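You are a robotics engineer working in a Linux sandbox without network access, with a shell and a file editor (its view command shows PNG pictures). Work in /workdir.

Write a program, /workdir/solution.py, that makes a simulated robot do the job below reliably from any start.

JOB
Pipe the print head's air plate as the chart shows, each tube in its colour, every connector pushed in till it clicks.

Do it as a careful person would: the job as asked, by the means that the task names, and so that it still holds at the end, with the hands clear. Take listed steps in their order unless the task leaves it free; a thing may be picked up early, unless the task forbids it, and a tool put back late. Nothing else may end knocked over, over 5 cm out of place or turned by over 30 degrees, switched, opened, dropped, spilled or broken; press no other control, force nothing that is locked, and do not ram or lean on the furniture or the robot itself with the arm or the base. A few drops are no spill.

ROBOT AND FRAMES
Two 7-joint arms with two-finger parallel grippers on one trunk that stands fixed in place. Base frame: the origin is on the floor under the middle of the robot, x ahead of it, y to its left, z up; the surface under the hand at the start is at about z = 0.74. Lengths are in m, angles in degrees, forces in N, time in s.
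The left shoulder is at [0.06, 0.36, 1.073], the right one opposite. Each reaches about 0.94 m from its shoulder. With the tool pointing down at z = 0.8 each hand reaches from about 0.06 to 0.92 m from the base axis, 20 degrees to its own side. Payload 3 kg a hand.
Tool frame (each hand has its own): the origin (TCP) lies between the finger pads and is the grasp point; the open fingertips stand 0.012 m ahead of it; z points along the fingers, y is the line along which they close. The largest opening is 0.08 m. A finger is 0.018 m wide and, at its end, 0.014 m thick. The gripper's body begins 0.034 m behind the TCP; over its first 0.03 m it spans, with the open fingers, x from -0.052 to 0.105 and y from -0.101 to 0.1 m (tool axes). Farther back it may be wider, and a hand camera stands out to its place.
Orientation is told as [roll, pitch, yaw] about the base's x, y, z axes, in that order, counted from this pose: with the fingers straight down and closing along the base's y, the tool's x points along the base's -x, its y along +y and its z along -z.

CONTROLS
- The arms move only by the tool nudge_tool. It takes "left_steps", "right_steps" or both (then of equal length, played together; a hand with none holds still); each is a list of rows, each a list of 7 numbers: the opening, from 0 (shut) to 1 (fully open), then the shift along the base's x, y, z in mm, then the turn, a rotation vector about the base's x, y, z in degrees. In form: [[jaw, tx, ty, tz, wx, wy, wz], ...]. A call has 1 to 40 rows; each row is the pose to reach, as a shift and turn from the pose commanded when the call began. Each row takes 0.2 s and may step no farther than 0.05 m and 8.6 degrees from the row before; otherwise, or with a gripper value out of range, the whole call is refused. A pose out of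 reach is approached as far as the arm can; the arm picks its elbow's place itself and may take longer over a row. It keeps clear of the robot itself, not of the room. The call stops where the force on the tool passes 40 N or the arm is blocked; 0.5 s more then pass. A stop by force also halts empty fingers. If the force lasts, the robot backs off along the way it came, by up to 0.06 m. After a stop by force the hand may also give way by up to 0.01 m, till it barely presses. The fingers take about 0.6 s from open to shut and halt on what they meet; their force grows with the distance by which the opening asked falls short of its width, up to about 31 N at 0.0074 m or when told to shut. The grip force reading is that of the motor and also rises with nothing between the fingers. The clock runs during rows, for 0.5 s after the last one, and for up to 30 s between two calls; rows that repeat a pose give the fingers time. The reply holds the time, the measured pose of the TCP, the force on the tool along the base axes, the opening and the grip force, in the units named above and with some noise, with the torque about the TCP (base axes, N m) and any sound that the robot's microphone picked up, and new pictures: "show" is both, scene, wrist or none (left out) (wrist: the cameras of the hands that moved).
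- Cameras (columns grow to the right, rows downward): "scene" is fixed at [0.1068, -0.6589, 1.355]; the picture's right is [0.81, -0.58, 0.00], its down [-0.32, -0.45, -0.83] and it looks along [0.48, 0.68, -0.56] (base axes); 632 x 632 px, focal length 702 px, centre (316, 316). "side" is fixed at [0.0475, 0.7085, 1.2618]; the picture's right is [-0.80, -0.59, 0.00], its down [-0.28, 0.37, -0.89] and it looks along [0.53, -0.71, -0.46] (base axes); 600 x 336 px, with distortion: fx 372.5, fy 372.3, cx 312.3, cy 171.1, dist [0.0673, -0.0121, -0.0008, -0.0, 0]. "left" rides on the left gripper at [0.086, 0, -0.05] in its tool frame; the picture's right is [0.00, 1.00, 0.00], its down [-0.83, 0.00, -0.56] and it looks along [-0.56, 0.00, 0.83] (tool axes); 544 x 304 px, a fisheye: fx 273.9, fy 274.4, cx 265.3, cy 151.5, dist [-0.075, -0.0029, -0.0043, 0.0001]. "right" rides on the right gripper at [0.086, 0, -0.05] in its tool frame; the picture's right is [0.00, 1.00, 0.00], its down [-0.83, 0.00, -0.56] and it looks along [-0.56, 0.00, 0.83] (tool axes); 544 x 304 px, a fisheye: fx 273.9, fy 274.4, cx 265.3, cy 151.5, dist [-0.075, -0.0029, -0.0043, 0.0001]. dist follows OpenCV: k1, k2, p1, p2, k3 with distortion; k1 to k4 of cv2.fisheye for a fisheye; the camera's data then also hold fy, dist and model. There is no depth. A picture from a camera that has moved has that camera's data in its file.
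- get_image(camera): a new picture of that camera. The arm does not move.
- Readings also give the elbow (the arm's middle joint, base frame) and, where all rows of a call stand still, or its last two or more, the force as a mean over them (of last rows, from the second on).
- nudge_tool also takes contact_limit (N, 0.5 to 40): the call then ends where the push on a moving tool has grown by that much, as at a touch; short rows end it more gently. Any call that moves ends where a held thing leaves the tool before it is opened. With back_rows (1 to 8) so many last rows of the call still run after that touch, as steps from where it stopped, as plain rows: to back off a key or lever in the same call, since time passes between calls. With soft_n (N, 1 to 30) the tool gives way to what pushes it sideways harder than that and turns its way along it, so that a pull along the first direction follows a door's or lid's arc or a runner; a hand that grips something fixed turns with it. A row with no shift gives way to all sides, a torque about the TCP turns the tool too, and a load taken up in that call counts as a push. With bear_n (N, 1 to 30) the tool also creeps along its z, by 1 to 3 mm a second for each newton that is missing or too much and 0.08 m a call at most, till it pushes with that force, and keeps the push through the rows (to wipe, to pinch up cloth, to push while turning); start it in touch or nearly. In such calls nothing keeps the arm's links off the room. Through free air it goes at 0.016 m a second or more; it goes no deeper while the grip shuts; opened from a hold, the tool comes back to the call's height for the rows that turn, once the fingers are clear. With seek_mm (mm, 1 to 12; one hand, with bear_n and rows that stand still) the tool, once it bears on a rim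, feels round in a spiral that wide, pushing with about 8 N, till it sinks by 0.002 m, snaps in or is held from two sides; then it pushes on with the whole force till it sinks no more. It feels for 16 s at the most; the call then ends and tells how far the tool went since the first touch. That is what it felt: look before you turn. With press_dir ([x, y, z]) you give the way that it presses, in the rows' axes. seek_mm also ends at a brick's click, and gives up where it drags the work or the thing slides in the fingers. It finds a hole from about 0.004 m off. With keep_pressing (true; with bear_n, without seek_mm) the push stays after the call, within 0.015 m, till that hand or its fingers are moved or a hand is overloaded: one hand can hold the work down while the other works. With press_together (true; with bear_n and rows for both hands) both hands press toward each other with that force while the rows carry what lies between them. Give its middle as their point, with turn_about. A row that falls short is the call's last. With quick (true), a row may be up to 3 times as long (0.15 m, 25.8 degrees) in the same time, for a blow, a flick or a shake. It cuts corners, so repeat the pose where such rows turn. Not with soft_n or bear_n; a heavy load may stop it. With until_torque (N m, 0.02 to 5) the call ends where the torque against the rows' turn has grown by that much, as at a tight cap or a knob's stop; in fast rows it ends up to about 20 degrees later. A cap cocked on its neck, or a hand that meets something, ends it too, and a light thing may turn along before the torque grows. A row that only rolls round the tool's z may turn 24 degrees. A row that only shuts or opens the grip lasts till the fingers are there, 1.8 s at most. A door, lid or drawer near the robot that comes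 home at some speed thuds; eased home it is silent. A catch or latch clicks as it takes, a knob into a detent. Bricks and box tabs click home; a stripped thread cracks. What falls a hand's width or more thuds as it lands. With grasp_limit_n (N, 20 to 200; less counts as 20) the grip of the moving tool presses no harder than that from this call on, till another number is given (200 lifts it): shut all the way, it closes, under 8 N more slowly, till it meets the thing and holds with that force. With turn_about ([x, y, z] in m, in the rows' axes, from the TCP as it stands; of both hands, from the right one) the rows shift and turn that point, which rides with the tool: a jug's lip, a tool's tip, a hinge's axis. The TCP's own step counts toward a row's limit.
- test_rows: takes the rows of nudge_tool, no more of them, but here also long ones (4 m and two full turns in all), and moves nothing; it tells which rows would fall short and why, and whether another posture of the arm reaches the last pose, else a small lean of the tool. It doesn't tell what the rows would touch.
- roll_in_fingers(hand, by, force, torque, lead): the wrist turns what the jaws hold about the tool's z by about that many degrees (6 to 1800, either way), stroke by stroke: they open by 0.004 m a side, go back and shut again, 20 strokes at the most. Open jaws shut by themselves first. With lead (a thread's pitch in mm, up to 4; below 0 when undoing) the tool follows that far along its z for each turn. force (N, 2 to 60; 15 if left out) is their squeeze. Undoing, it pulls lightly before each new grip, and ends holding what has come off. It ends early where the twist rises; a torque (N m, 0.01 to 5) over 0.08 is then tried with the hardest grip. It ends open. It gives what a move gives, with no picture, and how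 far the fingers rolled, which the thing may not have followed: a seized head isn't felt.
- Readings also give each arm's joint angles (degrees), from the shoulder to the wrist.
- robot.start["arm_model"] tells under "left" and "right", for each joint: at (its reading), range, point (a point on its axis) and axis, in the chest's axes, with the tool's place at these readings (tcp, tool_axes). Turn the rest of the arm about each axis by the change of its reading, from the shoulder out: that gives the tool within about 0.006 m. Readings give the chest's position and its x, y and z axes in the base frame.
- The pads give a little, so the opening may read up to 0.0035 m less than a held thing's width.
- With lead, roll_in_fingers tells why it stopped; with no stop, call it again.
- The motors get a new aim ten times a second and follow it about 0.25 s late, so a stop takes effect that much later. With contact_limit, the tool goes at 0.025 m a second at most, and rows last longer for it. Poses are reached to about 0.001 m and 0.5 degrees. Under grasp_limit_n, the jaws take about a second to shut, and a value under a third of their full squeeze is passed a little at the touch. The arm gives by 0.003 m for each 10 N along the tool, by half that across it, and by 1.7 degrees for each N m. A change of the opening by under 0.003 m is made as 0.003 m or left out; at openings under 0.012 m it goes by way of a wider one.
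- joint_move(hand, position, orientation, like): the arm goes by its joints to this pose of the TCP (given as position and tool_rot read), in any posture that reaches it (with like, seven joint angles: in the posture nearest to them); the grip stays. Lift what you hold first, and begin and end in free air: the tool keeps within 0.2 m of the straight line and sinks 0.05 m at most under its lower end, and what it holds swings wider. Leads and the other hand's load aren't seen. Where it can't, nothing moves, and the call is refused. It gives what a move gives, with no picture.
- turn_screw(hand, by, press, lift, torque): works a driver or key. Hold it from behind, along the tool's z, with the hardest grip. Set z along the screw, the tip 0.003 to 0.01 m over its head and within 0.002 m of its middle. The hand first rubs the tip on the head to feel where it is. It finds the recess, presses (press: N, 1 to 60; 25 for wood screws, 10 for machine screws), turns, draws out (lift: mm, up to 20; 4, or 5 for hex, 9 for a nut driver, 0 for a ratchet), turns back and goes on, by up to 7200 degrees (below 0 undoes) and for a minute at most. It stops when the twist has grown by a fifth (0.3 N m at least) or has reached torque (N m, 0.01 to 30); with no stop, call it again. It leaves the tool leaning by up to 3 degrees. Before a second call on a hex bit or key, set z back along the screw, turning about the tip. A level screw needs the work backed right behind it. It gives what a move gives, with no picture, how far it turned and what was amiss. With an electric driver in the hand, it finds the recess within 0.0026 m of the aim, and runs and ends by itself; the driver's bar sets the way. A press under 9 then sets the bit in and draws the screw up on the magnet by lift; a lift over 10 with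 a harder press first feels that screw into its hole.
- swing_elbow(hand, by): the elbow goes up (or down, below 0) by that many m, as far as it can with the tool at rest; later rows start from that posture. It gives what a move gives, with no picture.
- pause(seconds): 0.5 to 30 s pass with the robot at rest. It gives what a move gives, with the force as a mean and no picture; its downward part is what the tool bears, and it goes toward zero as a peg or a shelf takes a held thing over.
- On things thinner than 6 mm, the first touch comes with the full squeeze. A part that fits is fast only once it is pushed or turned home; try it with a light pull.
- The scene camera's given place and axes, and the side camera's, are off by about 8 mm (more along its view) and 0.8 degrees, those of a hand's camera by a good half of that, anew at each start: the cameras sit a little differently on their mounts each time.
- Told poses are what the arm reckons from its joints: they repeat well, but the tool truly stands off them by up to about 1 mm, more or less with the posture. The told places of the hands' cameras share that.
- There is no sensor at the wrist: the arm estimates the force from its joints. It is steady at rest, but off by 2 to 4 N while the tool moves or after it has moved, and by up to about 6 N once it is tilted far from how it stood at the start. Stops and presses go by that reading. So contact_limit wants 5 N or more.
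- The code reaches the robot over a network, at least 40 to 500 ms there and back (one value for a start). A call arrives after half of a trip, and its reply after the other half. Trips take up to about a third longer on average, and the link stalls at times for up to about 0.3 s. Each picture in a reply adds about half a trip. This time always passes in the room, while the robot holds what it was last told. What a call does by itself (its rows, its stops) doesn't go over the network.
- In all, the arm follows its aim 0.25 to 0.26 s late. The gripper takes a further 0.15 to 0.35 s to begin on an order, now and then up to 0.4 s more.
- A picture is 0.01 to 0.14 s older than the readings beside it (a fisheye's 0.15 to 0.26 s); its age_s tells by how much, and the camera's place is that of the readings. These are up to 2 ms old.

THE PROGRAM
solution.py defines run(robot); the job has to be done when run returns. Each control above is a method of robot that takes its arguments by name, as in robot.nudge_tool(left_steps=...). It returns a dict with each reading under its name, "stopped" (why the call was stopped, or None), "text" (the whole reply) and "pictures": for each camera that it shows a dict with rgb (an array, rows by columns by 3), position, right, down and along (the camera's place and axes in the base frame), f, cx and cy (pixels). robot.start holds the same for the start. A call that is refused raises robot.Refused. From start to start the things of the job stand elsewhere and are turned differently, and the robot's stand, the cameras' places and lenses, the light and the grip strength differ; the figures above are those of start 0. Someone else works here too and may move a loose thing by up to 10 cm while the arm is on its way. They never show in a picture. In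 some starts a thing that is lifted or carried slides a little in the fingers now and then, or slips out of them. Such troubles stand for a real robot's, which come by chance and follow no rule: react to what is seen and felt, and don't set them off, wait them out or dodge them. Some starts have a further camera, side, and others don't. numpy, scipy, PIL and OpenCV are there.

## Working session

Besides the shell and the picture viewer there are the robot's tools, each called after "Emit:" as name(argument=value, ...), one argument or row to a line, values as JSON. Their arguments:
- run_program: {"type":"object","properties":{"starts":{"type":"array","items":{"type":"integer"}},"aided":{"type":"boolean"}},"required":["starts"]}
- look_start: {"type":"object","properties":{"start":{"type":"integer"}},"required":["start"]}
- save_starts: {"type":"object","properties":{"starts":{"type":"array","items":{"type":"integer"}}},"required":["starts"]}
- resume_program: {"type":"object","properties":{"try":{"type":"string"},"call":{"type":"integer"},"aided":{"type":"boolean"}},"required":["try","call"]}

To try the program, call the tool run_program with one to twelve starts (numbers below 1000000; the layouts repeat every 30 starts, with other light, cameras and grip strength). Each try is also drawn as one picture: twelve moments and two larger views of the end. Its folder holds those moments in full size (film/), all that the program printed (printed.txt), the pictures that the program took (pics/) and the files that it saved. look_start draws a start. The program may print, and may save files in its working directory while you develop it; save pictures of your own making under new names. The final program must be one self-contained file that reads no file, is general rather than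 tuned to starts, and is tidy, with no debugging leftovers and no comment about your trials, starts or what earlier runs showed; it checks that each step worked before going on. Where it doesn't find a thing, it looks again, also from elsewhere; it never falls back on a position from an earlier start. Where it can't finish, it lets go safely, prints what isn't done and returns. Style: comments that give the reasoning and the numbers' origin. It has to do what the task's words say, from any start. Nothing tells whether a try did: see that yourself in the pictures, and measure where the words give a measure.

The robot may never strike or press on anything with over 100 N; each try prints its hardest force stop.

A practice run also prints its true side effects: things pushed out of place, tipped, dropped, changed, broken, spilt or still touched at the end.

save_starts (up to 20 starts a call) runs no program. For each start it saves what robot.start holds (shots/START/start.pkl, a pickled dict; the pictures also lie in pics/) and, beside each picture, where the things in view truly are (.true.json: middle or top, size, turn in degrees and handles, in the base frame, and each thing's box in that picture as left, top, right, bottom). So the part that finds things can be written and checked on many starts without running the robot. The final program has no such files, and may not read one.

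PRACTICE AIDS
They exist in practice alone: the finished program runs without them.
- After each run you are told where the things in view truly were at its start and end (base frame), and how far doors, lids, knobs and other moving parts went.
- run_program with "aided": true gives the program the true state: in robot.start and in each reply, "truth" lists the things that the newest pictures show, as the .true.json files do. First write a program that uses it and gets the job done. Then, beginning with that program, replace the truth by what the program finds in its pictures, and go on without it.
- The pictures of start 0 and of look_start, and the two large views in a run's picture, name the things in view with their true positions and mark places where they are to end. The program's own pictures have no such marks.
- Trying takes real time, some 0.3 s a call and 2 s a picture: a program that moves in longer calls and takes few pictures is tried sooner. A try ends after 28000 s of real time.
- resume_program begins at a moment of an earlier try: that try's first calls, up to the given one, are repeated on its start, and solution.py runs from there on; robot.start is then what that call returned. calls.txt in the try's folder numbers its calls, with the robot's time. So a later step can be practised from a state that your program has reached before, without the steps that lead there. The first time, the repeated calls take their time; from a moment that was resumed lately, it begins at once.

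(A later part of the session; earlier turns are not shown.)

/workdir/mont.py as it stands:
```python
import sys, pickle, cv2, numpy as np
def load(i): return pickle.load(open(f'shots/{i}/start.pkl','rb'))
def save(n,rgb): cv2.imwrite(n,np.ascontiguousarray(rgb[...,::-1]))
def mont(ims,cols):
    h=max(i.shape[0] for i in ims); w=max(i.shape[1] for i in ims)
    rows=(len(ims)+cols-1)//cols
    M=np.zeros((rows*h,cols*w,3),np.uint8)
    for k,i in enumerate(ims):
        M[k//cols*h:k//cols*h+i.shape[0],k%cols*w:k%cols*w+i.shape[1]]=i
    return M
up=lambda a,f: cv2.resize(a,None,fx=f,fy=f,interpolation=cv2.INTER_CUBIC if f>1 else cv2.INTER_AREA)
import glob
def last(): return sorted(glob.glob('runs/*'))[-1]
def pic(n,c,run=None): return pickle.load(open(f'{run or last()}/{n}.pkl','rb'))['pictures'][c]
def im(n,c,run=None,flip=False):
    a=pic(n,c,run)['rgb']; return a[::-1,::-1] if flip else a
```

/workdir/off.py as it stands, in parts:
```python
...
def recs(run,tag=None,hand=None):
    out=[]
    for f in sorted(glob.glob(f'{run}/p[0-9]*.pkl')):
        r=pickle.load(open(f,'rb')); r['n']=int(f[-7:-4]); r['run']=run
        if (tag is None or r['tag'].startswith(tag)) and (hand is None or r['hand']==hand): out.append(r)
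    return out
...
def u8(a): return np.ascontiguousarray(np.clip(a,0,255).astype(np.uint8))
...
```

```bash
cd /workdir && cat src/c_plate.py; cat lg.sh v1.py v2.py t19.py dry.py; ls; ls runs | tail -20
```

```text
# ---------------------------------------------------------------- the plate

TABLE = 0.74
COLLAR_TOP = TABLE + 0.056
# The ports' blue collars, (x, y) from the middle of the plate, as measured on it.
PORTS = {
    "AIR": (-0.0755, 0.1143), "P": (-0.0733, 0.0434),
    "1A": (-0.049, -0.0258), "1B": (-0.086, -0.0258),
    "2A": (-0.049, -0.0878), "2B": (-0.086, -0.0878),
    "3A": (-0.049, -0.1498), "3B": (-0.086, -0.1498),
    "SQUEEGEE DOWN": (0.078, 0.1588), "SQUEEGEE UP": (0.078, 0.0948),
    "FLOOD DOWN": (0.078, 0.0368), "FLOOD UP": (0.078, -0.0272),
    "LIFT DOWN": (0.078, -0.0852), "LIFT UP": (0.078, -0.1492),
}


class Plate:
    """Where the plate lies: its middle at the collars' height, and its turn in degrees."""

    def __init__(self, middle, yaw):
        self.middle, self.yaw = np.array(middle, float), yaw

    def at(self, x, y, z=0.0):
        return self.middle + turn(UP * self.yaw) @ [x, y, z]

    def port(self, name):
        return self.at(*PORTS[name])


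def blueness(picture, points):
    colours = picture.sample(points)
    return np.maximum(colours[..., 2] - colours[..., 0], 0) / picture.rgb.mean()


def disc(inner, outer, step, size):
    """A soft-edged ring on a square of pixels, as weights that sum to one."""
    offsets = np.arange(-size, size + 1) * step
    radius = np.hypot(offsets[:, None], offsets[None, :])
    ring = np.clip((outer - radius) / step + 0.5, 0, 1) * np.clip((radius - inner) / step + 0.5, 0, 1)
    return (ring / ring.sum()).astype(np.float32)


def spot_plate(picture):
    """The plate roughly, from one picture: the place where its pattern of collars fits best."""
    step, margin = 0.001, 220
    grid = level_grid([0.56, -0.07, COLLAR_TOP], (0.36, 0.46), step)
    collar = disc(0.004, 0.007, step, 11) - disc(0.008, 0.011, step, 11)
    # Clipped, so that one very blue thing does not outweigh several collars.
    fit = np.clip(cv2.filter2D(blueness(picture, grid), -1, collar), 0, 0.2) * picture.shows(grid) / 0.2
    fit = np.pad(cv2.dilate(fit, np.ones((3, 3))), margin)
    rows, columns = grid.shape[:2]
    best_count, best = 8, None
    for yaw in range(-20, 21):
        offsets = np.round(np.array(list(PORTS.values())) @ turn(UP * yaw)[:2, :2].T / step).astype(int) + margin
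        count = sum(fit[i:i + rows, j:j + columns] for i, j in offsets)
        count = cv2.blur(count, (3, 3))
        if count.max() > best_count:
            best_count, best = count.max(), Plate(grid[np.unravel_index(count.argmax(), count.shape)], yaw)
    return best


def find_collar(picture, guess, reach):
    """The centre of the collar's top near guess, on the level of guess, or None. The top is a
    blue ring from 4 to 7 mm radius round a grey middle. Only its inner edge is matched, since
    the outer one melts into whatever lies behind it."""
    step, size = 0.00025, 23
    sight = picture.eye - guess
    pixel = np.linalg.norm(sight) / picture.focal[0]
    if not picture.shows(guess, margin=10) or unit(sight)[2] < 0.6:
        return None
    grid = level_grid(guess, reach + size * step, step)
    blue = blueness(picture, grid)
    mask = (disc(-1, 0.0056, step, size) > 0).astype(np.float32)
    ring = cv2.GaussianBlur(disc(0.0037, 0.0075, step, 2 * size), (0, 0), 1.2 * pixel / step)[size:-size, size:-size]
    ring = ring / ring.max()
    match = np.nan_to_num(cv2.matchTemplate(blue, ring, cv2.TM_CCOEFF_NORMED, mask=mask), posinf=0, neginf=0)
    centred = (ring - ring[mask > 0].mean()) * mask
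    match[cv2.matchTemplate(blue, centred, cv2.TM_CCORR) < 0.15 * (centred ** 2).sum()] = 0
    i, j = np.unravel_index(match.argmax(), match.shape)
    around = match[max(i - 1, 0):i + 2, max(j - 1, 0):j + 2]
    if match[i, j] < 0.8 or around.shape != (3, 3) or not around.all():
        return None
    peak = [(a - c) / (2 * (a - 2 * b + c)) for a, b, c in (around[:, 1], around[1])]
    return grid[i + size, j + size] + np.r_[peak, 0] * step


def calibrate(rig, plate, pictures):
    """Fits the plate's pose and both cameras' trims to the collars in all pictures. The hands are
    turned differently in each, which tells an error of a camera's mount from one of the plate."""
    hands = list(pictures)
    prior = np.array([0.005] * 3 + [0.01] * 3)     # about how far a camera is off
    state = np.r_[plate.middle, plate.yaw, np.concatenate([rig.trim[hand] for hand in hands])]

    def apply(state):
        for k, hand in enumerate(hands):
            rig.trim[hand] = state[4 + 6 * k:10 + 6 * k].copy()
            for picture in pictures[hand]:
                picture.set_trim(rig.trim[hand])
        return Plate(state[:3], state[3])

    def misfit(state):
        fitted = apply(state)
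        errors = [picture.project(fitted.port(name)) - pixel for picture, name, pixel in seen]
        return np.concatenate(errors + [0.3 * rig.trim[hand] / prior for hand in hands])

    for reach in (0.016, 0.005, 0.003):
        plate, seen = apply(state), []
        for picture in sum(pictures.values(), []):
            for name in PORTS:
                centre = find_collar(picture, plate.port(name), reach)
                if centre is not None:
                    seen.append((picture, name, picture.project(centre)))
        if len(seen) < 5 * sum(map(len, pictures.values())):
            return None
        result = least_squares(misfit, state, loss="soft_l1", f_scale=0.5, x_scale="jac")
        state = result.x
    dbg.say("calibrated", len(seen), np.median(np.abs(result.fun)).round(2), state[:4].round(4), *[(rig.trim[hand] * 1000).round(1) for hand in hands])  #DBG
    return apply(state) if np.median(np.abs(result.fun)) < 0.6 else None



def meeting_point(rays, guess):
    """The point nearest to the rays, each (origin, direction), leaning to guess where they leave it open."""
    weight, total = 0.05 * np.eye(3), 0.05 * guess
    for origin, direction in rays:
        off_ray = np.eye(3) - np.outer(direction, direction)
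        weight, total = weight + off_ray, total + off_ray @ origin
    return np.linalg.solve(weight, total)
#!/bin/sh
# lg.sh run : the log, shortened
sed -e 's/ STOP row \([0-9]*\) (\(.\)[a-z]* hand): / STOP \2\1 /' -e 's/the force on the tool //' -e 's/it sank and bears again, or is held from two side/sank/' -e 's/changed by as much as was as/contact/' -e 's/ real [0-9]*//' -e 's/ op [0-9.]* q \[[^]]*\]//g' -e 's/ true \[[^]]*\]//' -e 's/heard: //' runs/$1/log.txt | cut -c1-170
from off import *
ims=[]
for run in sys.argv[1].split(','):
  for r in recs('runs/'+run):
    if r['tag'] in sys.argv[2].split(',') and (len(sys.argv)<4 or int(sys.argv[3])<=r['n']<=int(sys.argv[4])):
        im=u8(r['data']['rgb'])[::-1,::-1]; im=im[:,130:430].copy(); cv2.putText(im,f"{run[-7:]} {r['n']} {r['tag']}",(3,14),0,.45,(255,255,0),1); ims.append(im)
save('v/a.png',mont(ims,4))
from off import *
ims=[]
for a in sys.argv[2:]:
    run,ns=a.split(':')
    for n in ns.split(','):
        r=pickle.load(open(f'runs/{run}/p{int(n):03d}.pkl','rb')); im=u8(r['data']['rgb'])[::-1,::-1]
        if sys.argv[1]=='z': im=up(np.ascontiguousarray(im[:160,235:320]),2)
        im=im.copy(); cv2.putText(im,f"{run[-2:]} {n} {r['tag']}",(3,im.shape[0]-6),0,.45,(255,255,0),1); ims.append(im)
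save('v/a.png',mont(ims,8 if sys.argv[1]=='z' else 2))
from off import *
for run in sys.argv[1].split(','):
  for r in recs('runs/'+run,None,'right'):
    if r['tag'] not in sys.argv[2].split(',') or r['reply']['right_opening']>.014: continue
    p=P(r); rep=r['reply']; A=tool_axes(*rep['right_tool_rot']); tcp=p.data['position']-A@LENS
    ts=[t for t in r['truth'] or [] if 'connector' in t['name'] and np.linalg.norm(t['centre']-tcp)<.02]
    if not ts: continue
    t=ts[0]; col=t['name'].split()[0]; ax=A@[np.sin(np.radians(38)),0,np.cos(np.radians(38))]; out=np.cross(A[:,1],ax)
    g=Connector(tcp+A@[0,0,.0065],ax); B=np.array([ax,out,A[:,1]])
    c=measure_held(p,col,g,A[:,1])
    print(run[-10:],r['n'],r['tag'],col,*(['fit',(B@(c.middle-tcp)*1000).round(1),'true-fit',(B@(t['centre']-c.middle)*1000).round(1)] if c else [None,(B@(t['centre']-tcp)*1000).round(1)]))
from kin import *
import core
def hand_spheres(op):
    S=[]
    for s in (1,-1):
        S+=[(0,s*(op/2+8),4,10),(0,s*(op/2+12),-10,11),(0,s*(op/2+18),-26,13)]
    S+=[(0,y,z,23) for y in range(-78,79,13) for z in (-60,-78)]
    S+=[(-40,y,z,13) for y in(-5,5) for z in (-50,-60,-70)]+[(98,0,-64,20)]+[(x,0,-98+(x-35)*.5,7) for x in (40,55,70,85)]
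    S+=[(0,0,z,45) for z in range(-135,-251,-19)]+[(-48,-48,-128,22),(-35,-35,-130,24)]
    return np.array(S,float)/1000
def arm_spheres(h,q,op):
    tcp,A,ax,pt=fk(h,q,True); S=hand_spheres(op*1000); out=[np.c_[tcp+S[:,:3]@A.T,S[:,3]]]
    w=pt[4]; out.append([[*(w+ax[5]*t),.058] for t in(-.035,0,.035)]); out.append([[*(w-ax[4]*t*np.sign(ax[4]@(w-pt[3]))),.06] for t in np.arange(.05,.39,.05)])
    return np.concatenate(out)
def gap(a,b):
    D=np.linalg.norm(a[:,None,:3]-b[None,:,:3],axis=-1)-a[:,None,3]-b[None,:,3]; i,j=np.unravel_index(D.argmin(),D.shape); return D.min(),i,j
class DryRig:
    def __init__(s,start):
        s.q={h:np.array(start[h+'_joint angles'],float) for h in('left','right')}; s.jaw={'left':1,'right':1}; s.op={'left':.08,'right':.08}; s.heard=''; s.log=[]; s.trim={}; s.reply={}; s.n=0
    def place(s,h): return fk(h,s.q[h])[0]
    def axes(s,h): return fk(h,s.q[h])[1]
    def opening(s,h): return s.op[h]
    def move(s,goals,hold=0,stride=0,swing=0,**k):
        if 'seek_mm' in k: s.heard+='snap'
        P0={h:fk(h,s.q[h]) for h in goals}; G={h:(P0[h][0] if p is None else np.array(p,float),P0[h][1] if R is None else R) for h,(p,R) in goals.items()}
        W={h:Rotation.from_matrix(G[h][1]@P0[h][1].T).as_rotvec() for h in G}
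        n=int(max(max(np.linalg.norm(G[h][0]-P0[h][0])/.03,np.degrees(np.linalg.norm(W[h]))/6) for h in G))+1
        f=sys._getframe(1)
        while f.f_code.co_name in('go','set_jaw','stem_to','park','<listcomp>'): f=f.f_back
        where=f'{f.f_code.co_name}:{f.f_lineno}'
        for h in G:
            if s.jaw[h]>0: s.op[h]=s.jaw[h]*.08
        for t in np.arange(1,n+1)/n:
            for h in G: s.q[h]=step_to(h,s.q[h],P0[h][0]+(G[h][0]-P0[h][0])*t,Rotation.from_rotvec(W[h]*t).as_matrix()@P0[h][1],1)
            L,Rr=(arm_spheres(h,s.q[h],s.op[h]) for h in('left','right'))
            s.log.append((where,dbg.tube,gap(L,Rr),{h:s.q[h].copy() for h in G},{h:np.linalg.norm(s.place(h)-G[h][0]) if t==1 else 0 for h in G}))
        return True
    def go(s,hand,place=None,axes=None,**k): return s.move({hand:(place,axes)},**k)
    def set_jaw(s,h,o): s.jaw[h]=o/.08; s.op[h]=o if o else (.012 if sys._getframe(1).f_code.co_name=='take' else .0027)
    def settle(s,h,q): s.q[h]=step_to(h,q,*fk(h,s.q[h]))
    def wait(s,t): pass
    def look(s,h): return None
for n in('say','state','scene','held'): setattr(dbg,n,lambda *a:None)
core.Piper.in_hand=lambda s,c,h,p=None:h
HK=1
core.tube_offset=lambda *a:np.zeros(3)
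core.TableMap=lambda *a:None; core.find_collar=lambda *a:None

def swivel(h,deg):
    q=step_to(h,[0,-30,0,140,0,70,-90 if h=='left' else -80],np.array(PARK[h][0]),PARK[h][1])
    def ang(q):
        pt=fk(h,q,True)[3]; a=unit(pt[4]-pt[0]); e=pt[3]-pt[0]; side=unit(np.cross(UP,a))*(1 if h=='left' else -1); return np.degrees(np.arctan2(e@side,e@np.cross(a,np.cross(UP,a))/np.linalg.norm(np.cross(UP,a))))
    for _ in range(300):
        d=deg-ang(q)
        if abs(d)<.3: break
        tcp,A,ax,pt=fk(h,q,True); n=np.linalg.svd(np.r_[np.cross(ax,tcp-pt).T,ax.T])[2][-1]
        n*=np.sign((ang(q+n*.1)-ang(q))*d); q=step_to(h,q+n*min(abs(d),3),np.array(PARK[h][0]),PARK[h][1],1)
    return q.round().astype(int).tolist()
def dry(mid,which=range(7)):
    p=Piper.__new__(Piper); p.rig=DryRig({h+'_joint angles':POSTURE[h] for h in POSTURE}); p.plate=Plate([*mid,COLLAR_TOP],0); p.seated={}; dbg.tube=''
    def bp(T,plate,hand,colour,fe,failed):
        if hand=='left' and k>=4: return None
        return plate.at(0,.33 if hand=='left' else -.27),-90 if hand=='left' else 90,None,fe[HK]
    core.best_pinch=bp; core.spot_connector=lambda pics,c,g,r:(g,1); core.fit_connector=lambda pics,c,g:(g,1)
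    for k in which: dbg.tube=CHART[k][2]; p.pipe(*CHART[k])
    return p.rig.log
CORNERS=((.47,.035),(.63,.035),(.47,-.17),(.63,-.17))
def report(which=range(7),corners=CORNERS,gapmin=.015,qmin=8):
    bad={}
    for ci,mid in enumerate(corners):
      for where,tube,(g,i,j),q,e in dry(mid,which):
        tube=f'{ci}:{tube}'; fn=where
        if g<gapmin: bad.setdefault((fn,'gap'),[]).append((round(g*1000),tube,int(i),int(j)))
        for h in q:
            RG=np.array(AM[h]['range']); m=np.minimum(q[h]-RG[:,0],RG[:,1]-q[h])
            if m.min()<qmin: bad.setdefault((fn,f'{h} q{m.argmin()+1}'),[]).append((round(m.min()),tube))
            if e[h]>.002: bad.setdefault((fn,f'{h} reach'),[]).append((-round(e[h]*1000),tube))
    for k,v in bad.items(): print(' ',*k,min(v),' '.join(sorted({x[1] for x in v})))
if __name__=='__main__':
    for l,r in ((0,0),(15,-10),(30,0)):
        POSTURE['left'],POSTURE['right']=swivel('left',l),swivel('right',r); print('==',l,r,POSTURE); report((0,1,2,4,6))
__pycache__
build.sh
cal0.pkl
core.py
d1.py
d2.py
dry.py
e1.py
e2.py
e3.py
exp.py
exp_base.py
kin.py
lg.sh
lib0.py
lib1.py
mont.py
off.py
pics
plates.pkl
runs
shots
solution.py
src
start0
t1.py
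t10.py
t11.py
t12.py
t13.py
t14.py
t15.py
t16.py
t17.py
t18.py
t19.py
t2.py
t20.py
t21.py
t22.py
t3.py
t4.py
t5.py
t6.py
t7.py
t8.py
t9.py
v
v1.py
v2.py
012_start0
012_start3
012_start7
012_start8
013_start0
014_start0
015_start0
016_start0
017_start0
018_start0
019_start0
019_start1
019_start2
020_start0
020_start1
020_start2
021_start1
021_start2
021_start3
021_start4
```

```bash
cd /workdir && cat off.py kin.py; for r in 021_start1 021_start2 021_start3 021_start4; do echo "=== $r"; ./lg.sh $r | tail -n +2 | head -120; done | cut -c1-150 | head -260
```

```text
from core import *
import glob, sys
from mont import save, mont, up, last
def recs(run,tag=None,hand=None):
    out=[]
    for f in sorted(glob.glob(f'{run}/p[0-9]*.pkl')):
        r=pickle.load(open(f,'rb')); r['n']=int(f[-7:-4]); r['run']=run
        if (tag is None or r['tag'].startswith(tag)) and (hand is None or r['hand']==hand): out.append(r)
    return out
def P(r,trim=None): return Picture(r['data'],r['trim'] if trim is None else trim)
def u8(a): return np.ascontiguousarray(np.clip(a,0,255).astype(np.uint8))
def dot(im,uv,col=(255,255,0),r=1,f=1):
    for p in np.reshape(uv,(-1,2)): cv2.circle(im,(int(round(((p[0]+.5)*f-.5)*16)),int(round(((p[1]+.5)*f-.5)*16))),int(r*16),col,-1,cv2.LINE_AA,4)
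from off import *
from mont import load
AM=load(0)['arm_model']
def fk(h,q,frames=False):
    m=AM[h]; R=np.eye(3); t=np.zeros(3); ax=[];pt=[]
    for a,p,q0,qi in zip(m['axis'],m['point'],m['at'],q):
        a=R@unit(a); p=R@np.array(p)+t; ax.append(a); pt.append(p+[0,0,1.073]); Q=turn(a*(qi-q0)); R=Q@R; t=Q@(t-p)+p
    tcp=R@np.array(m['tcp'])+t+[0,0,1.073]; A=R@np.array(m['tool_axes']).T
    return (tcp,A,np.array(ax),np.array(pt)) if frames else (tcp,A)
RANGE=np.array(AM['right']['range'])
def step_to(h,q,p,R,n=None):
    "least-norm tracking along a straight line"
    q=np.array(q,float); p0,R0=fk(h,q); w=Rotation.from_matrix(R@R0.T).as_rotvec()
    n=n or int(max(np.linalg.norm(p-p0)/.02,np.degrees(np.linalg.norm(w))/4))+2
    for t in list(np.arange(1,n+1)/n)+[1,1]:
        tcp,A,ax,pt=fk(h,q,True); e=np.r_[p0+(p-p0)*t-tcp,.3*Rotation.from_matrix(Rotation.from_rotvec(w*t).as_matrix()@R0@A.T).as_rotvec()]
        J=np.r_[np.cross(ax,tcp-pt).T,.3*ax.T]
        q+=np.degrees(J.T@np.linalg.solve(J@J.T+1e-4*np.eye(6),e))
    return q
def wrist(h,q): return fk(h,q,True)[3][4]
=== 021_start1
== AIR call 23 t 40.3 l [0.46,0.359,1.12] [0,0,-90] r [0.46,-0.201,1.12] [0,-10,90]
  best left black 0.0 [0.36,0.266,0.744] -101.3965 0.113
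  over -1.5 0.6917
   call 32 55.6 STOP l9 contact []
  pinched call 33 t 57.2 l [0.358,0.266,0.752] [0,0,-101] r [0.459,-0.201,1.12] [0,-10,90]
  locate 42 off [2.5,-5.5,7.4] tilt [-2.3,1.1] 0.67 0.8 tilt 3
   held 46 [8.2,-7.2] tilt 16 op 0.0115
  port AIR 2 [0.056,0.344,-0.087]
   held 55 [8.2,-7.2] tip [0.3,0.3,2.3]  tilt 3 op 0.0115
  hover call 55 t 90.2 l [0.475,0.042,1.018] [42,0,-140] r [0.457,-0.01,0.83] [0,-40,115]
   call 57 97.0 STOP r5 sank []
   held 57 [8.2,-7.2] tip [-0.1,-0.3,-6.2]  tilt 5 op 0.0115
   held 58 [8.3,-6.8] tip [0.1,-0.7,-6.3]  tilt 5 op 0.0115
   call 59 100.7 STOP  ['snap']
   call 59 OFF right 0.0093 0 [-14,35,47,132,42,26,-127]
   held 59 [8.3,-6.8] tip [0.4,-0.4,-9.7] snap tilt 5 op 0.0115
   call 61 OFF right 0.0088 0 [-18,32,46,133,40,30,-128]
  locate 69 off [2.8,-3.9,3.2] tilt [-11.5,-6.5] 0.5 0.81 tilt 14
   held 73 [3.5,-4.0] tilt 8 op 0.0119
  port P 2 [0.148,-0.156,0.399]
   held 86 [3.5,-4.0] tip [-0.7,-0.5,2.2] snap tilt 1 op 0.0119
  hover call 86 t 138.4 l [0.46,0.36,1.12] [0,0,-90] r [0.457,-0.078,0.826] [0,-40,115]
   call 87 143.0 STOP r5 sank ['snap']
   held 87 [3.5,-4.0] tip [-0.2,0.2,-10.4] snap tilt 0 op 0.0119
== SQUEEGEE DOWN call 94 t 153.6 l [0.46,0.36,1.12] [0,0,-90] r [0.461,-0.2,1.12] [0,-10,90]
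  best left green 0.0 [0.488,0.264,0.744] -111.5586 0.113
  over 0.0 0.8853
   call 103 170.3 STOP l10 changed by as much as was a []
  pinched call 104 t 172.1 l [0.487,0.264,0.753] [0,0,-112] r [0.461,-0.2,1.12] [0,-10,90]
  locate 113 off [0.9,-6.8,6.2] tilt [-2.3,-0.1] 1.0 0.85 
   held 117 [8.6,-5.2]  op 0.0119
  port SQUEEGEE DOWN 2 [-0.061,0.221,0.024]
   held 126 [8.6,-5.2] tip [0.8,-0.0,2.6] snap  op 0.0119
  hover call 126 t 206.1 l [0.628,0.086,1.019] [42,0,-140] r [0.605,0.036,0.831] [0,-40,60]
   call 128 212.7 STOP r5 sank []
   held 128 [8.6,-5.2] tip [-0.6,-2.1,-7.2]   op 0.0119
   held 129 [7.9,-8.4] tip [1.0,0.6,-6.5]   op 0.0119
   call 130 216.4 STOP  ['snap']
   call 130 OFF right 0.0105 0 [-3,50,44,118,25,-14,-68]
   held 130 [7.9,-8.4] tip [1.1,1.1,-8.4] snap  op 0.0119
   call 132 OFF right 0.0105 0 [-11,47,48,126,23,-16,-68]
  locate 140 off [9.6,-4.1,-2.5] tilt [-8.9,-6.6] 1.0 0.9 
   held 144 [4.4,-4.4]  op 0.0119
  port 1A 2 [-0.128,-0.078,0.318]
   held 158 [4.4,-4.4] tip [0.7,0.1,2.0] snap  op 0.0119
  hover call 158 t 254.7 l [0.46,0.36,1.12] [0,0,-90] r [0.482,-0.147,0.826] [0,-40,115]
   call 159 265.1 STOP r5 sank []
   held 159 [4.4,-4.4] tip [0.3,-0.3,-8.5]   op 0.0119
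   held 160 [4.4,-4.4] tip [0.3,-0.3,-8.5]   op 0.0119
   call 161 268.3 STOP r12 changed by as much as was  ['snap']
   held 161 [4.4,-4.4] tip [0.0,-0.2,-10.5] snap  op 0.0119
== SQUEEGEE UP call 168 t 279.9 l [0.46,0.36,1.12] [0,0,-90] r [0.461,-0.199,1.12] [0,-10,90]
  best left orange 4.1646 [0.604,0.303,0.744] -117.3709 0.143
  over 0.5 0.8518
   call 177 296.0 STOP l10 changed by as much as was a []
  pinched call 178 t 297.6 l [0.604,0.304,0.753] [0,0,-117] r [0.46,-0.2,1.12] [0,-10,90]
  locate 187 off [-14.4,-19.8,-9.0] tilt [-2.4,0.6] 0.99 0.92 tilt 3
   held 191 [7.5,-6.4] tilt 17 op 0.0119
  port SQUEEGEE UP 2 [0.143,-0.4,0.203]
   held 200 [7.5,-6.4] tip [0.3,-0.3,2.0] snap tilt 3 op 0.0119
  hover call 200 t 333.2 l [0.628,0.022,1.004] [42,0,-140] r [0.604,-0.03,0.829] [0,-40,60]
   call 202 338.1 STOP r5 sank ['snap']
   held 202 [7.5,-6.4] tip [-0.0,0.3,-10.0] snap tilt 4 op 0.0119
  locate 212 off [40.7,11.8,-14.8] tilt [-9.5,5.3] 0.58 0.29 tilt 15
  locate 216 off [59.6,50.6,-86.7] tilt [1.471,1.093] 0.77 0.76 tilt 2
  locate 220 off [-1.2,-1.7,1.3] tilt [0.5,-2.2] 0.96 0.82 tilt 2
   held 224 [7.1,-5.2] tilt 6 op 0.0137
   call 229 375.9 STOP r2 passed its limit at 54 N (t []
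TROUBLE a move was stopped: stopped in row 2 (right hand): passed its limit at 54 N (the readings are from after the stop); the commanded pose is now 
 call 229 t 375.9 l [0.461,0.359,1.12] [0,0,-90] r [0.61,-0.03,0.821] [13,-35,89]
=== 021_start2
== AIR call 23 t 41.7 l [0.46,0.36,1.12] [0,0,-90] r [0.46,-0.2,1.12] [0,-10,90]
  best left black 0.0 [0.354,0.282,0.744] -104.5897 0.113
  over -0.5 0.6679
   call 32 58.0 STOP l9 contact []
  pinched call 33 t 59.7 l [0.354,0.281,0.752] [0,0,-105] r [0.46,-0.2,1.12] [0,-10,90]
  locate 42 off [3.3,-6.2,8.7] tilt [-2.1,0.7] 0.61 0.89 tilt 3
   held 46 [8.6,-6.2] tilt 18 op 0.0121
  port AIR 2 [0.69,-0.785,0.249]
   held 55 [8.6,-6.2] tip [-0.129,-0.573,1.37]  tilt 4 op 0.0121
  hover call 55 t 95.4 l [0.476,0.091,1.018] [42,0,-140] r [0.457,0.039,0.83] [0,-40,115]
   call 57 104.3 STOP r5 sank []
   held 57 [8.6,-6.2] tip [0.4,-0.4,-8.2]  tilt 5 op 0.0121
   held 58 [10.0,0.0] tip [3.0,-6.1,-9.9]  tilt 5 op 0.0121
   held 63 [8.6,-6.7] tip [-1.4,2.6,1.5]  tilt 2 op 0.0121
  hover call 63 t 111.2 l [0.474,0.094,1.018] [42,0,-140] r [0.456,0.042,0.83] [0,-40,115]
   call 65 116.7 STOP r5 sank ['snap']
   held 65 [8.6,-6.7] tip [-0.4,0.9,-10.6] snap tilt 3 op 0.0121
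  locate 75 off [3.4,-3.5,4.6] tilt [-11.5,-5.7] 0.46 0.84 tilt 14
   held 79 [4.5,-4.4] tilt 7 op 0.0122
  port P 2 [0.563,-0.439,-0.274]
   call 92 159.7 STOP r6 changed by as much as was a []
   held 93 [-10.7,-15.4] tip [-0.2,-0.8,4.7] snap tilt 1 op 0.0122
  hover call 93 t 159.7 l [0.461,0.361,1.12] [0,0,-90] r [0.463,-0.039,0.814] [0,-40,115]
   call 94 174.5 STOP r5 sank []
   held 94 [-10.7,-15.4] tip [-3.1,-13.2,-9.6]  tilt 5 op 0.0122
   held 95 [-10.7,-15.4] tip [-3.1,-13.2,-9.6]  tilt 5 op 0.0122
   call 99 180.5 STOP r3 changed by as much as was a []
   held 100 [-10.7,-15.4] tip [0.6,3.0,13.9]  tilt 2 op 0.0122
  hover call 100 t 180.5 l [0.461,0.361,1.12] [0,0,-90] r [0.464,-0.036,0.823] [0,-40,115]
   call 101 184.5 STOP r5 sank []
   held 101 [-10.7,-15.4] tip [-0.4,0.6,4.6]  tilt 1 op 0.0122
   held 102 [2.2,-10.0] tip [2.0,-4.6,-8.1]  tilt 1 op 0.0122
   held 107 [4.0,-4.5] tip [-0.6,6.0,1.5]  tilt 2 op 0.0122
  hover call 107 t 191.2 l [0.461,0.361,1.12] [0,0,-90] r [0.458,-0.022,0.825] [0,-40,115]
   call 108 198.0 STOP r5 sank ['snap']
   held 108 [4.0,-4.5] tip [-0.5,0.7,-9.9] snap tilt 2 op 0.0122
== SQUEEGEE DOWN call 115 t 209.1 l [0.461,0.361,1.12] [0,0,-90] r [0.459,-0.2,1.121] [0,-10,90]
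  best left green 0.0 [0.43,0.307,0.744] -79.9894 0.113
  over 0.5 0.892
   call 124 225.4 STOP l10 changed by as much as was a []
  pinched call 125 t 227.3 l [0.432,0.307,0.753] [0,0,-80] r [0.459,-0.2,1.12] [0,-10,90]
  locate 134 off [1.6,-5.9,7.7] tilt [-2.8,2.0] 1.0 0.9 
   held 138 [9.9,-4.7]  op 0.0118
  port SQUEEGEE DOWN 2 [-0.284,-0.954,0.158]
   held 147 [9.9,-4.7] tip [0.2,0.2,2.2] snap  op 0.0118
  hover call 147 t 263.1 l [0.628,0.135,1.018] [42,0,-140] r [0.605,0.086,0.832] [0,-40,60]
   call 149 268.7 STOP r5 sank ['snap']
   held 149 [9.9,-4.7] tip [0.3,0.2,-10.1] snap  op 0.0118
  locate 159 off [8.2,-5.9,0.7] tilt [-9.6,-7.3] 1.0 0.93 
   held 163 [4.9,-5.1]  op 0.0122
  port 1A 2 [0.484,-0.5,-0.101]
   held 177 [4.9,-5.1] tip [-0.8,0.7,2.1] snap  op 0.0122
  hover call 177 t 312.6 l [0.46,0.36,1.12] [0,0,-90] r [0.482,-0.097,0.827] [0,-40,115]
   call 178 317.3 STOP r5 sank ['snap']
   held 178 [4.9,-5.1] tip [-0.0,-0.2,-10.2] snap  op 0.0122
== SQUEEGEE UP call 185 t 328.6 l [0.46,0.36,1.12] [0,0,-90] r [0.461,-0.2,1.119] [0,-10,90]
  best left orange 0.0 [0.535,0.277,0.744] -92.7722 0.113
  over 0.0 0.8969
   call 194 345.2 STOP l10 changed by as much as was a []
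  pinched call 195 t 347.1 l [0.535,0.278,0.752] [0,0,-93] r [0.461,-0.2,1.12] [0,-10,90]
  locate 204 off [3.4,-5.1,8.0] tilt [-2.1,-0.1] 0.99 0.91 tilt 3
   held 208 [9.1,-7.0] tilt 16 op 0.012
  port SQUEEGEE UP 2 [0.019,-0.559,-0.229]
   held 217 [9.1,-7.0] tip [0.0,-0.2,2.4] snap tilt 5 op 0.0119
  hover call 217 t 384.1 l [0.629,0.072,1.018] [42,0,-140] r [0.604,0.02,0.831] [0,-40,61]
   call 219 390.1 STOP r5 sank ['snap']
   held 219 [9.1,-7.0] tip [-0.3,-0.5,-9.5] snap tilt 5 op 0.0117
  locate 229 off [3.8,-7.2,2.8] tilt [-10.6,-5.9] 1.0 0.9 tilt 13
   held 233 [0.7,-15.4] tilt 9 op 0.0122
  locate 239 off [0.822,1.457,-1.053] tilt [-9.9,-6.3] 1.0 0.93 tilt 12
   held none 243 tilt 7 op 0.012
  locate 249 off [0.42,-0.396,0.547] tilt [-9.7,-5.8] 1.0 0.91 tilt 12
   held none 253 tilt 5 op 0.0116
  locate 259 off [1.9,2.3,-1.8] tilt [-8.9,-5.2] 1.0 0.94 tilt 11
   held none 263 tilt 3 op 0.0119
TROUBLE the connector was missed
 call 265 t 458.9 l [0.584,0.007,1.023] [42,0,-140] r [0.566,-0.08,0.94] [-6,-34,104]
=== 021_start3
calibrated 75 0.22 [0.629,0.032,0.797,-0.076] [-5.9,-0.2,-3.7,-8.0,-0.7,5.5] [-0.5,-1.5,8.0,1.8,-3.3,-5.3]
== AIR call 24 t 45.5 l [0.46,0.36,1.121] [0,0,-90] r [0.459,-0.199,1.12] [0,-10,90]
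  best left black 0.0 [0.451,0.404,0.744] -100.4257 0.113
  over -1.0 0.8009
   call 33 62.6 STOP l8 passed its limit at 40 N (th []
  pinched call 34 t 64.4 l [0.45,0.403,0.753] [0,0,-101] r [0.459,-0.199,1.12] [0,-10,90]
  locate 43 off [2.8,-5.0,7.4] tilt [-2.3,0.4] 0.61 0.88 tilt 3
   held 47 [8.2,-6.0] tilt 17 op 0.0122
  port AIR 2 [0.352,-0.439,0.133]
   call 55 102.0 STOP r5 changed by as much as was a []
   held 56 [-6.0,-14.5] tip [1.3,-0.3,12.3]  tilt 4 op 0.0122
  hover call 56 t 102.0 l [0.575,0.191,1.026] [42,0,-140] r [0.562,0.132,0.826] [0,-40,115]
   call 58 106.7 STOP r5 sank []
   held 58 [-6.0,-14.5] tip [0.8,-1.5,3.4]  tilt 4 op 0.0122
   held 59 [8.0,-4.8] tip [4.9,-10.0,-10.7]  tilt 4 op 0.0122
   held 64 [8.0,-4.8] tip [-1.5,3.1,2.8]  tilt 3 op 0.0122
  hover call 64 t 113.9 l [0.574,0.193,1.02] [42,0,-140] r [0.555,0.144,0.831] [0,-40,115]
   call 66 120.6 STOP r5 sank []
   held 66 [8.0,-4.8] tip [0.3,-0.1,-8.2]  tilt 3 op 0.0122
   held 67 [9.5,2.7] tip [3.5,-7.0,-9.8]  tilt 3 op 0.0122
   held 72 [8.0,-4.7] tip [-2.4,5.3,2.3]  tilt 3 op 0.0122
  hover call 72 t 128.1 l [0.573,0.196,1.019] [42,0,-140] r [0.554,0.147,0.83] [0,-40,115]
   call 74 137.2 STOP r5 sank []
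   held 74 [8.0,-4.7] tip [0.6,-1.2,-7.4]  tilt 5 op 0.0122
   held 75 [10.1,5.7] tip [5.0,-10.5,-9.6]  tilt 5 op 0.0122
   held 80 [8.0,-4.7] tip [-4.6,7.3,1.8]  tilt 5 op 0.0122
  hover call 80 t 144.6 l [0.571,0.199,1.019] [42,0,-140] r [0.552,0.148,0.83] [0,-40,115]
   call 82 154.6 STOP r5 sank []
   held 82 [8.0,-4.7] tip [-8.7,14.1,-15.7]  tilt 2 op 0.0122
   held 83 [6.8,-8.3] tip [-10.1,17.3,-14.4]  tilt 2 op 0.0122
   held 88 [7.4,-4.4] tip [-2.6,5.3,2.2]  tilt 1 op 0.0122
  hover call 88 t 161.8 l [0.573,0.197,1.019] [42,0,-140] r [0.553,0.147,0.83] [0,-40,115]
   call 90 168.4 STOP r5 sank []
   held 90 [7.4,-4.4] tip [-3.0,10.3,-10.6]  tilt 1 op 0.0122
   held 91 [7.2,-4.4] tip [-3.0,10.3,-10.4]  tilt 1 op 0.0122
TROUBLE AIR did not click
 call 92 t 171.8 l [0.576,0.191,1.012] [42,0,-140] r [0.553,0.151,0.841] [0,-41,115]
=== 021_start4
== AIR call 25 t 42.8 l [0.461,0.36,1.12] [0,0,-90] r [0.46,-0.2,1.12] [0,-10,90]
  best left black 0.0 [0.399,0.284,0.744] -75.3687 0.113
  over -3.0 0.8564
   call 34 58.1 STOP l7 contact []
  pinched call 35 t 60.0 l [0.397,0.283,0.752] [0,0,-75] r [0.46,-0.2,1.12] [0,-10,90]
  locate 44 off [2.4,-7.0,8.7] tilt [-0.4,-1.8] 0.65 0.78 tilt 3
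   held 48 [8.4,-5.0] tilt 16 op 0.0122
  port AIR 2 [-0.82,0.618,0.682]
   held 57 [8.4,-5.0] tip [-0.2,-0.5,1.9]  tilt 2 op 0.0122
  hover call 57 t 96.1 l [0.525,0.042,1.016] [42,0,-140] r [0.505,-0.009,0.829] [0,-40,115]
   call 59 101.7 STOP r5 sank ['snap']
   held 59 [8.4,-5.0] tip [-0.4,0.6,-10.3] snap tilt 3 op 0.0122
  locate 69 off [3.1,-3.8,-2.6] tilt [-8.6,-8.5] 0.56 0.81 tilt 12
   call 71 OFF right 0.0136 0.2 [-5,1,38,145,58,31,-120]
   held 73 [4.7,-10.8] tilt 11 op 0.0105
  port P 2 [-0.929,0.781,0.629]
   held 87 [4.7,-10.8] tip [-0.193,-0.007,1.378] snap tilt 12 op 0.0105
  hover call 87 t 142.1 l [0.46,0.36,1.12] [0,0,-90] r [0.509,-0.084,0.825] [0,-40,115]
   call 88 144.0 STOP r5 the held thing left the tool; the commanded pose  []
   held 88 [4.7,-10.8] tip [0.0,-0.3,-5.5]   op 0.0
   held 89 [13.1,-5.7] tip [2.3,-5.2,-13.7]   op 0.0
TROUBLE the connector slipped out
 call 91 t 147.1 l [0.46,0.36,1.12] [0,0,-90] r [0.51,-0.085,0.843] [0,-40,115]
```

```bash
cd /workdir && ls runs/021_start2 runs/021_start2/film; ls runs/021_start2/pics | head -5; cat runs/021_start2/calls.txt | tail -5
```

```text
runs/021_start2:
cal.pkl
calls.txt
film
film.png
log.txt
p004.pkl
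p006.pkl
p008.pkl
p010.pkl
p012.pkl
p015.pkl
p017.pkl
p019.pkl
p025.pkl
p030.pkl
p040.pkl
p042.pkl
p046.pkl
p049.pkl
p051.pkl
p055.pkl
p058.pkl
p060.pkl
p063.pkl
p073.pkl
p075.pkl
p079.pkl
p087.pkl
p089.pkl
p093.pkl
p095.pkl
p097.pkl
p100.pkl
p102.pkl
p104.pkl
p107.pkl
p115.pkl
p117.pkl
p122.pkl
p132.pkl
p134.pkl
p138.pkl
p141.pkl
p143.pkl
p147.pkl
p157.pkl
p159.pkl
p163.pkl
p171.pkl
p173.pkl
p177.pkl
p185.pkl
p187.pkl
p192.pkl
p202.pkl
p204.pkl
p208.pkl
p211.pkl
p213.pkl
p217.pkl
p227.pkl
p229.pkl
p233.pkl
p237.pkl
p239.pkl
p243.pkl
p247.pkl
p249.pkl
p253.pkl
p257.pkl
p259.pkl
p263.pkl
pics
printed.txt
s266_end.png
solution.py

runs/021_start2/film:
00_0s.png
01_26s.png
02_50s.png
03_77s.png
04_104s.png
05_134s.png
06_158s.png
07_209s.png
08_263s.png
09_329s.png
10_406s.png
11_459s.png
000_left.json
000_left.png
000_right.json
000_right.png
000_scene.json
262 455.2 s nudge_tool
263 455.4 s get_image
264 457.4 s nudge_tool
265 458.9 s nudge_tool
266 459.1 s get_image
```

View /workdir/runs/021_start2/s266_end.png

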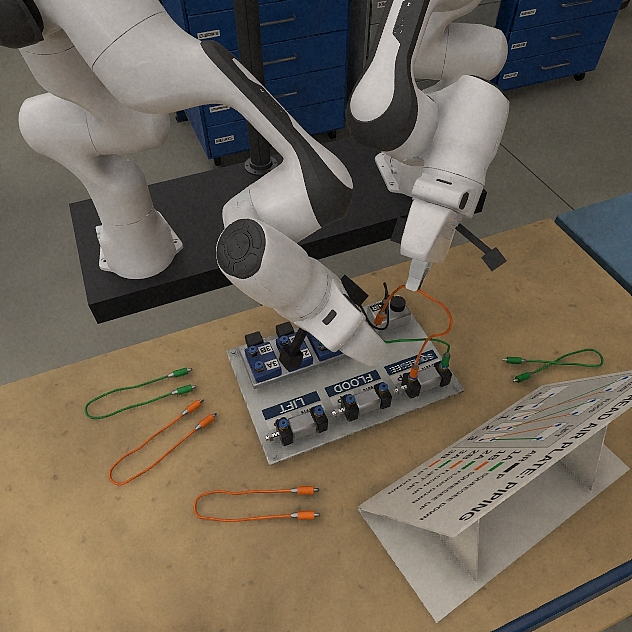

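```bash
cd /workdir && python3 v2.py f 021_start2:227,229,233,263,163,208 && cat mont.py
```

```text
import sys, pickle, cv2, numpy as np
def load(i): return pickle.load(open(f'shots/{i}/start.pkl','rb'))
def save(n,rgb): cv2.imwrite(n,np.ascontiguousarray(rgb[...,::-1]))
def mont(ims,cols):
    h=max(i.shape[0] for i in ims); w=max(i.shape[1] for i in ims)
    rows=(len(ims)+cols-1)//cols
    M=np.zeros((rows*h,cols*w,3),np.uint8)
    for k,i in enumerate(ims):
        M[k//cols*h:k//cols*h+i.shape[0],k%cols*w:k%cols*w+i.shape[1]]=i
    return M
up=lambda a,f: cv2.resize(a,None,fx=f,fy=f,interpolation=cv2.INTER_CUBIC if f>1 else cv2.INTER_AREA)
import glob
def last(): return sorted(glob.glob('runs/*'))[-1]
def pic(n,c,run=None): return pickle.load(open(f'{run or last()}/{n}.pkl','rb'))['pictures'][c]
def im(n,c,run=None,flip=False):
    a=pic(n,c,run)['rgb']; return a[::-1,::-1] if flip else a
```

View /workdir/v/a.png

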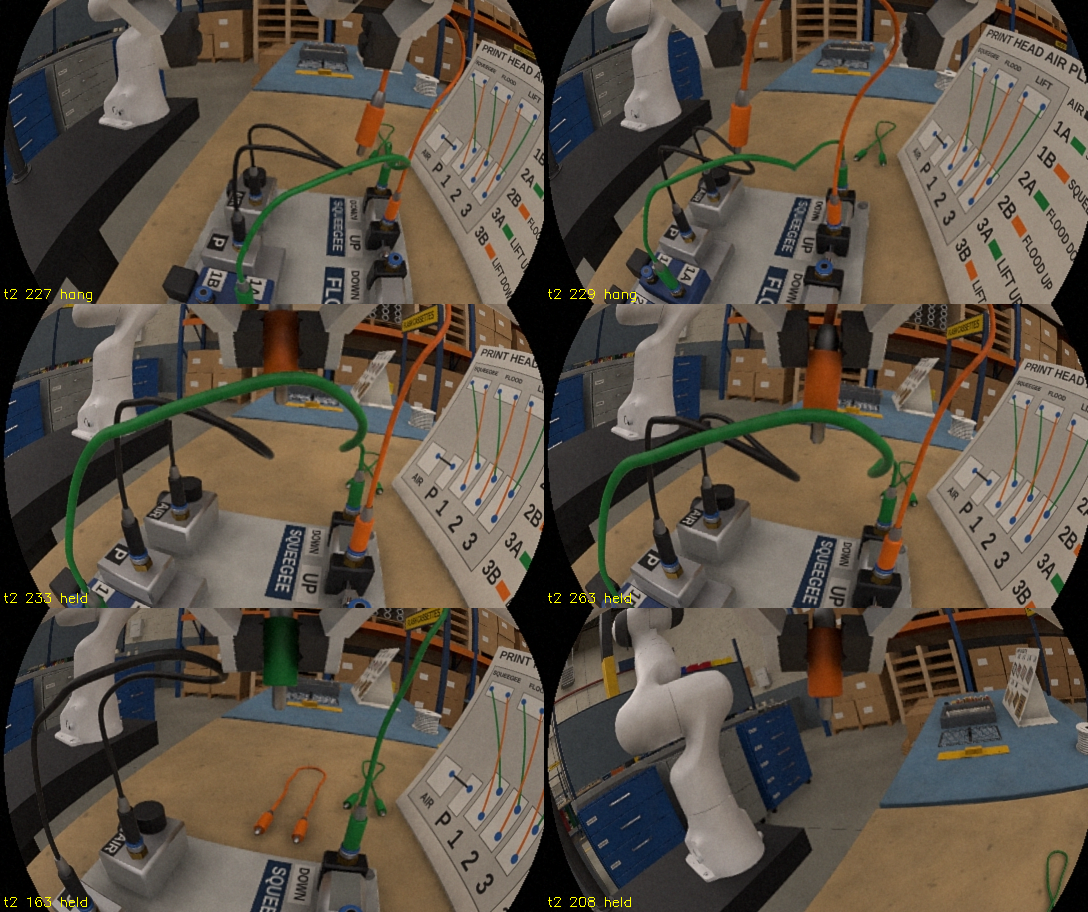

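```bash
cd /workdir && cat > v3.py <<'E'
from off import *
ims=[]
for run in sys.argv[1].split(','):
  for r in recs('runs/'+run):
    if r['tag'] in sys.argv[2].split(','):
        im=u8(r['data']['rgb'])[::-1,::-1].copy(); cv2.putText(im,f"{run} {r['n']} {r['tag']}",(3,14),0,.45,(255,255,0),1); ims.append(im)
print(len(ims)); save('v/a.png',mont(ims,int(sys.argv[3]) if len(sys.argv)>3 else 2))
E
for r in 019_start0 019_start1 019_start2 020_start0 020_start1 020_start2 021_start1 021_start2; do echo $r $(grep -c "^==" runs/$r/log.txt) $(grep TROUBLE runs/$r/log.txt | cut -c1-60) $(ls runs/$r/s*_end.png); done
python3 - <<'E'
import cv2,glob,numpy as np
from mont import *
ims=[]
for r in '019_start0 019_start1 019_start2 020_start0 020_start1 020_start2 021_start1 021_start2'.split():
    for f in glob.glob(f'runs/{r}/s*_end.png'):
        im=cv2.imread(f)[...,::-1][150:500,150:520].copy(); cv2.putText(im,r,(3,14),0,.45,(255,255,0),1); ims.append(im)
save('v/a.png',mont(ims,4))
E
```

```text
019_start0 1
019_start1 1
019_start2 1
020_start0 3
020_start1 3
020_start2 1
021_start1 3 TROUBLE a move was stopped: stopped in row 2 (right hand): t runs/021_start1/s230_end.png
021_start2 3 TROUBLE the connector was missed runs/021_start2/s266_end.pngls: cannot access 'runs/019_start0/s*_end.png': No such file or directory
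ls: cannot access 'runs/019_start1/s*_end.png': No such file or directory
ls: cannot access 'runs/019_start2/s*_end.png': No such file or directory
ls: cannot access 'runs/020_start0/s*_end.png': No such file or directory
ls: cannot access 'runs/020_start1/s*_end.png': No such file or directory
ls: cannot access 'runs/020_start2/s*_end.png': No such file or directory
```

View /workdir/v/a.png

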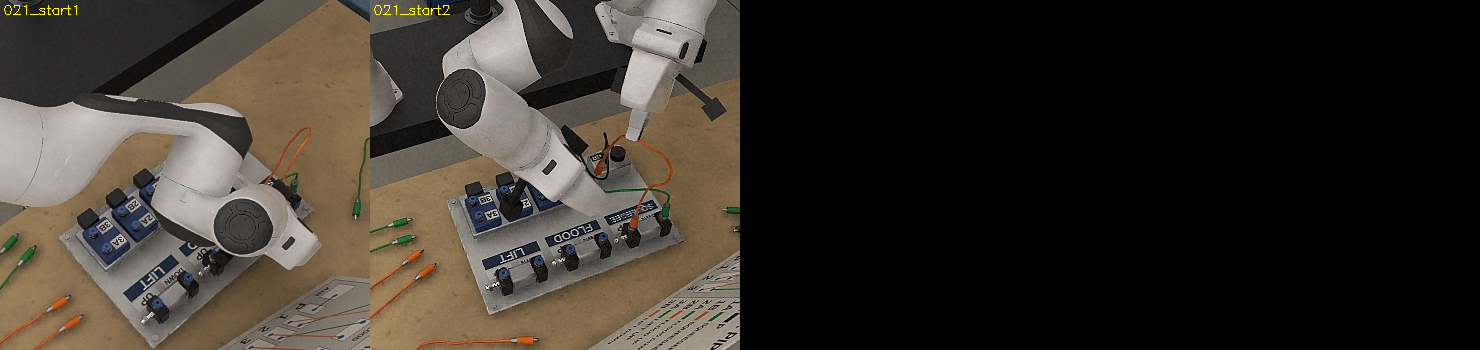

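```bash
cd /workdir && python3 v3.py 020_start0,020_start1,021_start1,021_start2 done 2; grep -h "best left" runs/020_start0/log.txt runs/020_start1/log.txt runs/021_start1/log.txt runs/021_start2/log.txt
```

```text
8
  best left black 0.0 [0.36,0.266,0.744] -101.3965 0.113
  best left green 0.0 [0.488,0.264,0.744] -111.5586 0.113
  best left orange 4.1646 [0.604,0.303,0.744] -117.3709 0.143
  best left black 0.0 [0.354,0.282,0.744] -104.5897 0.113
  best left green 0.0 [0.43,0.307,0.744] -79.9894 0.113
  best left orange 0.0 [0.535,0.277,0.744] -92.7722 0.113
```

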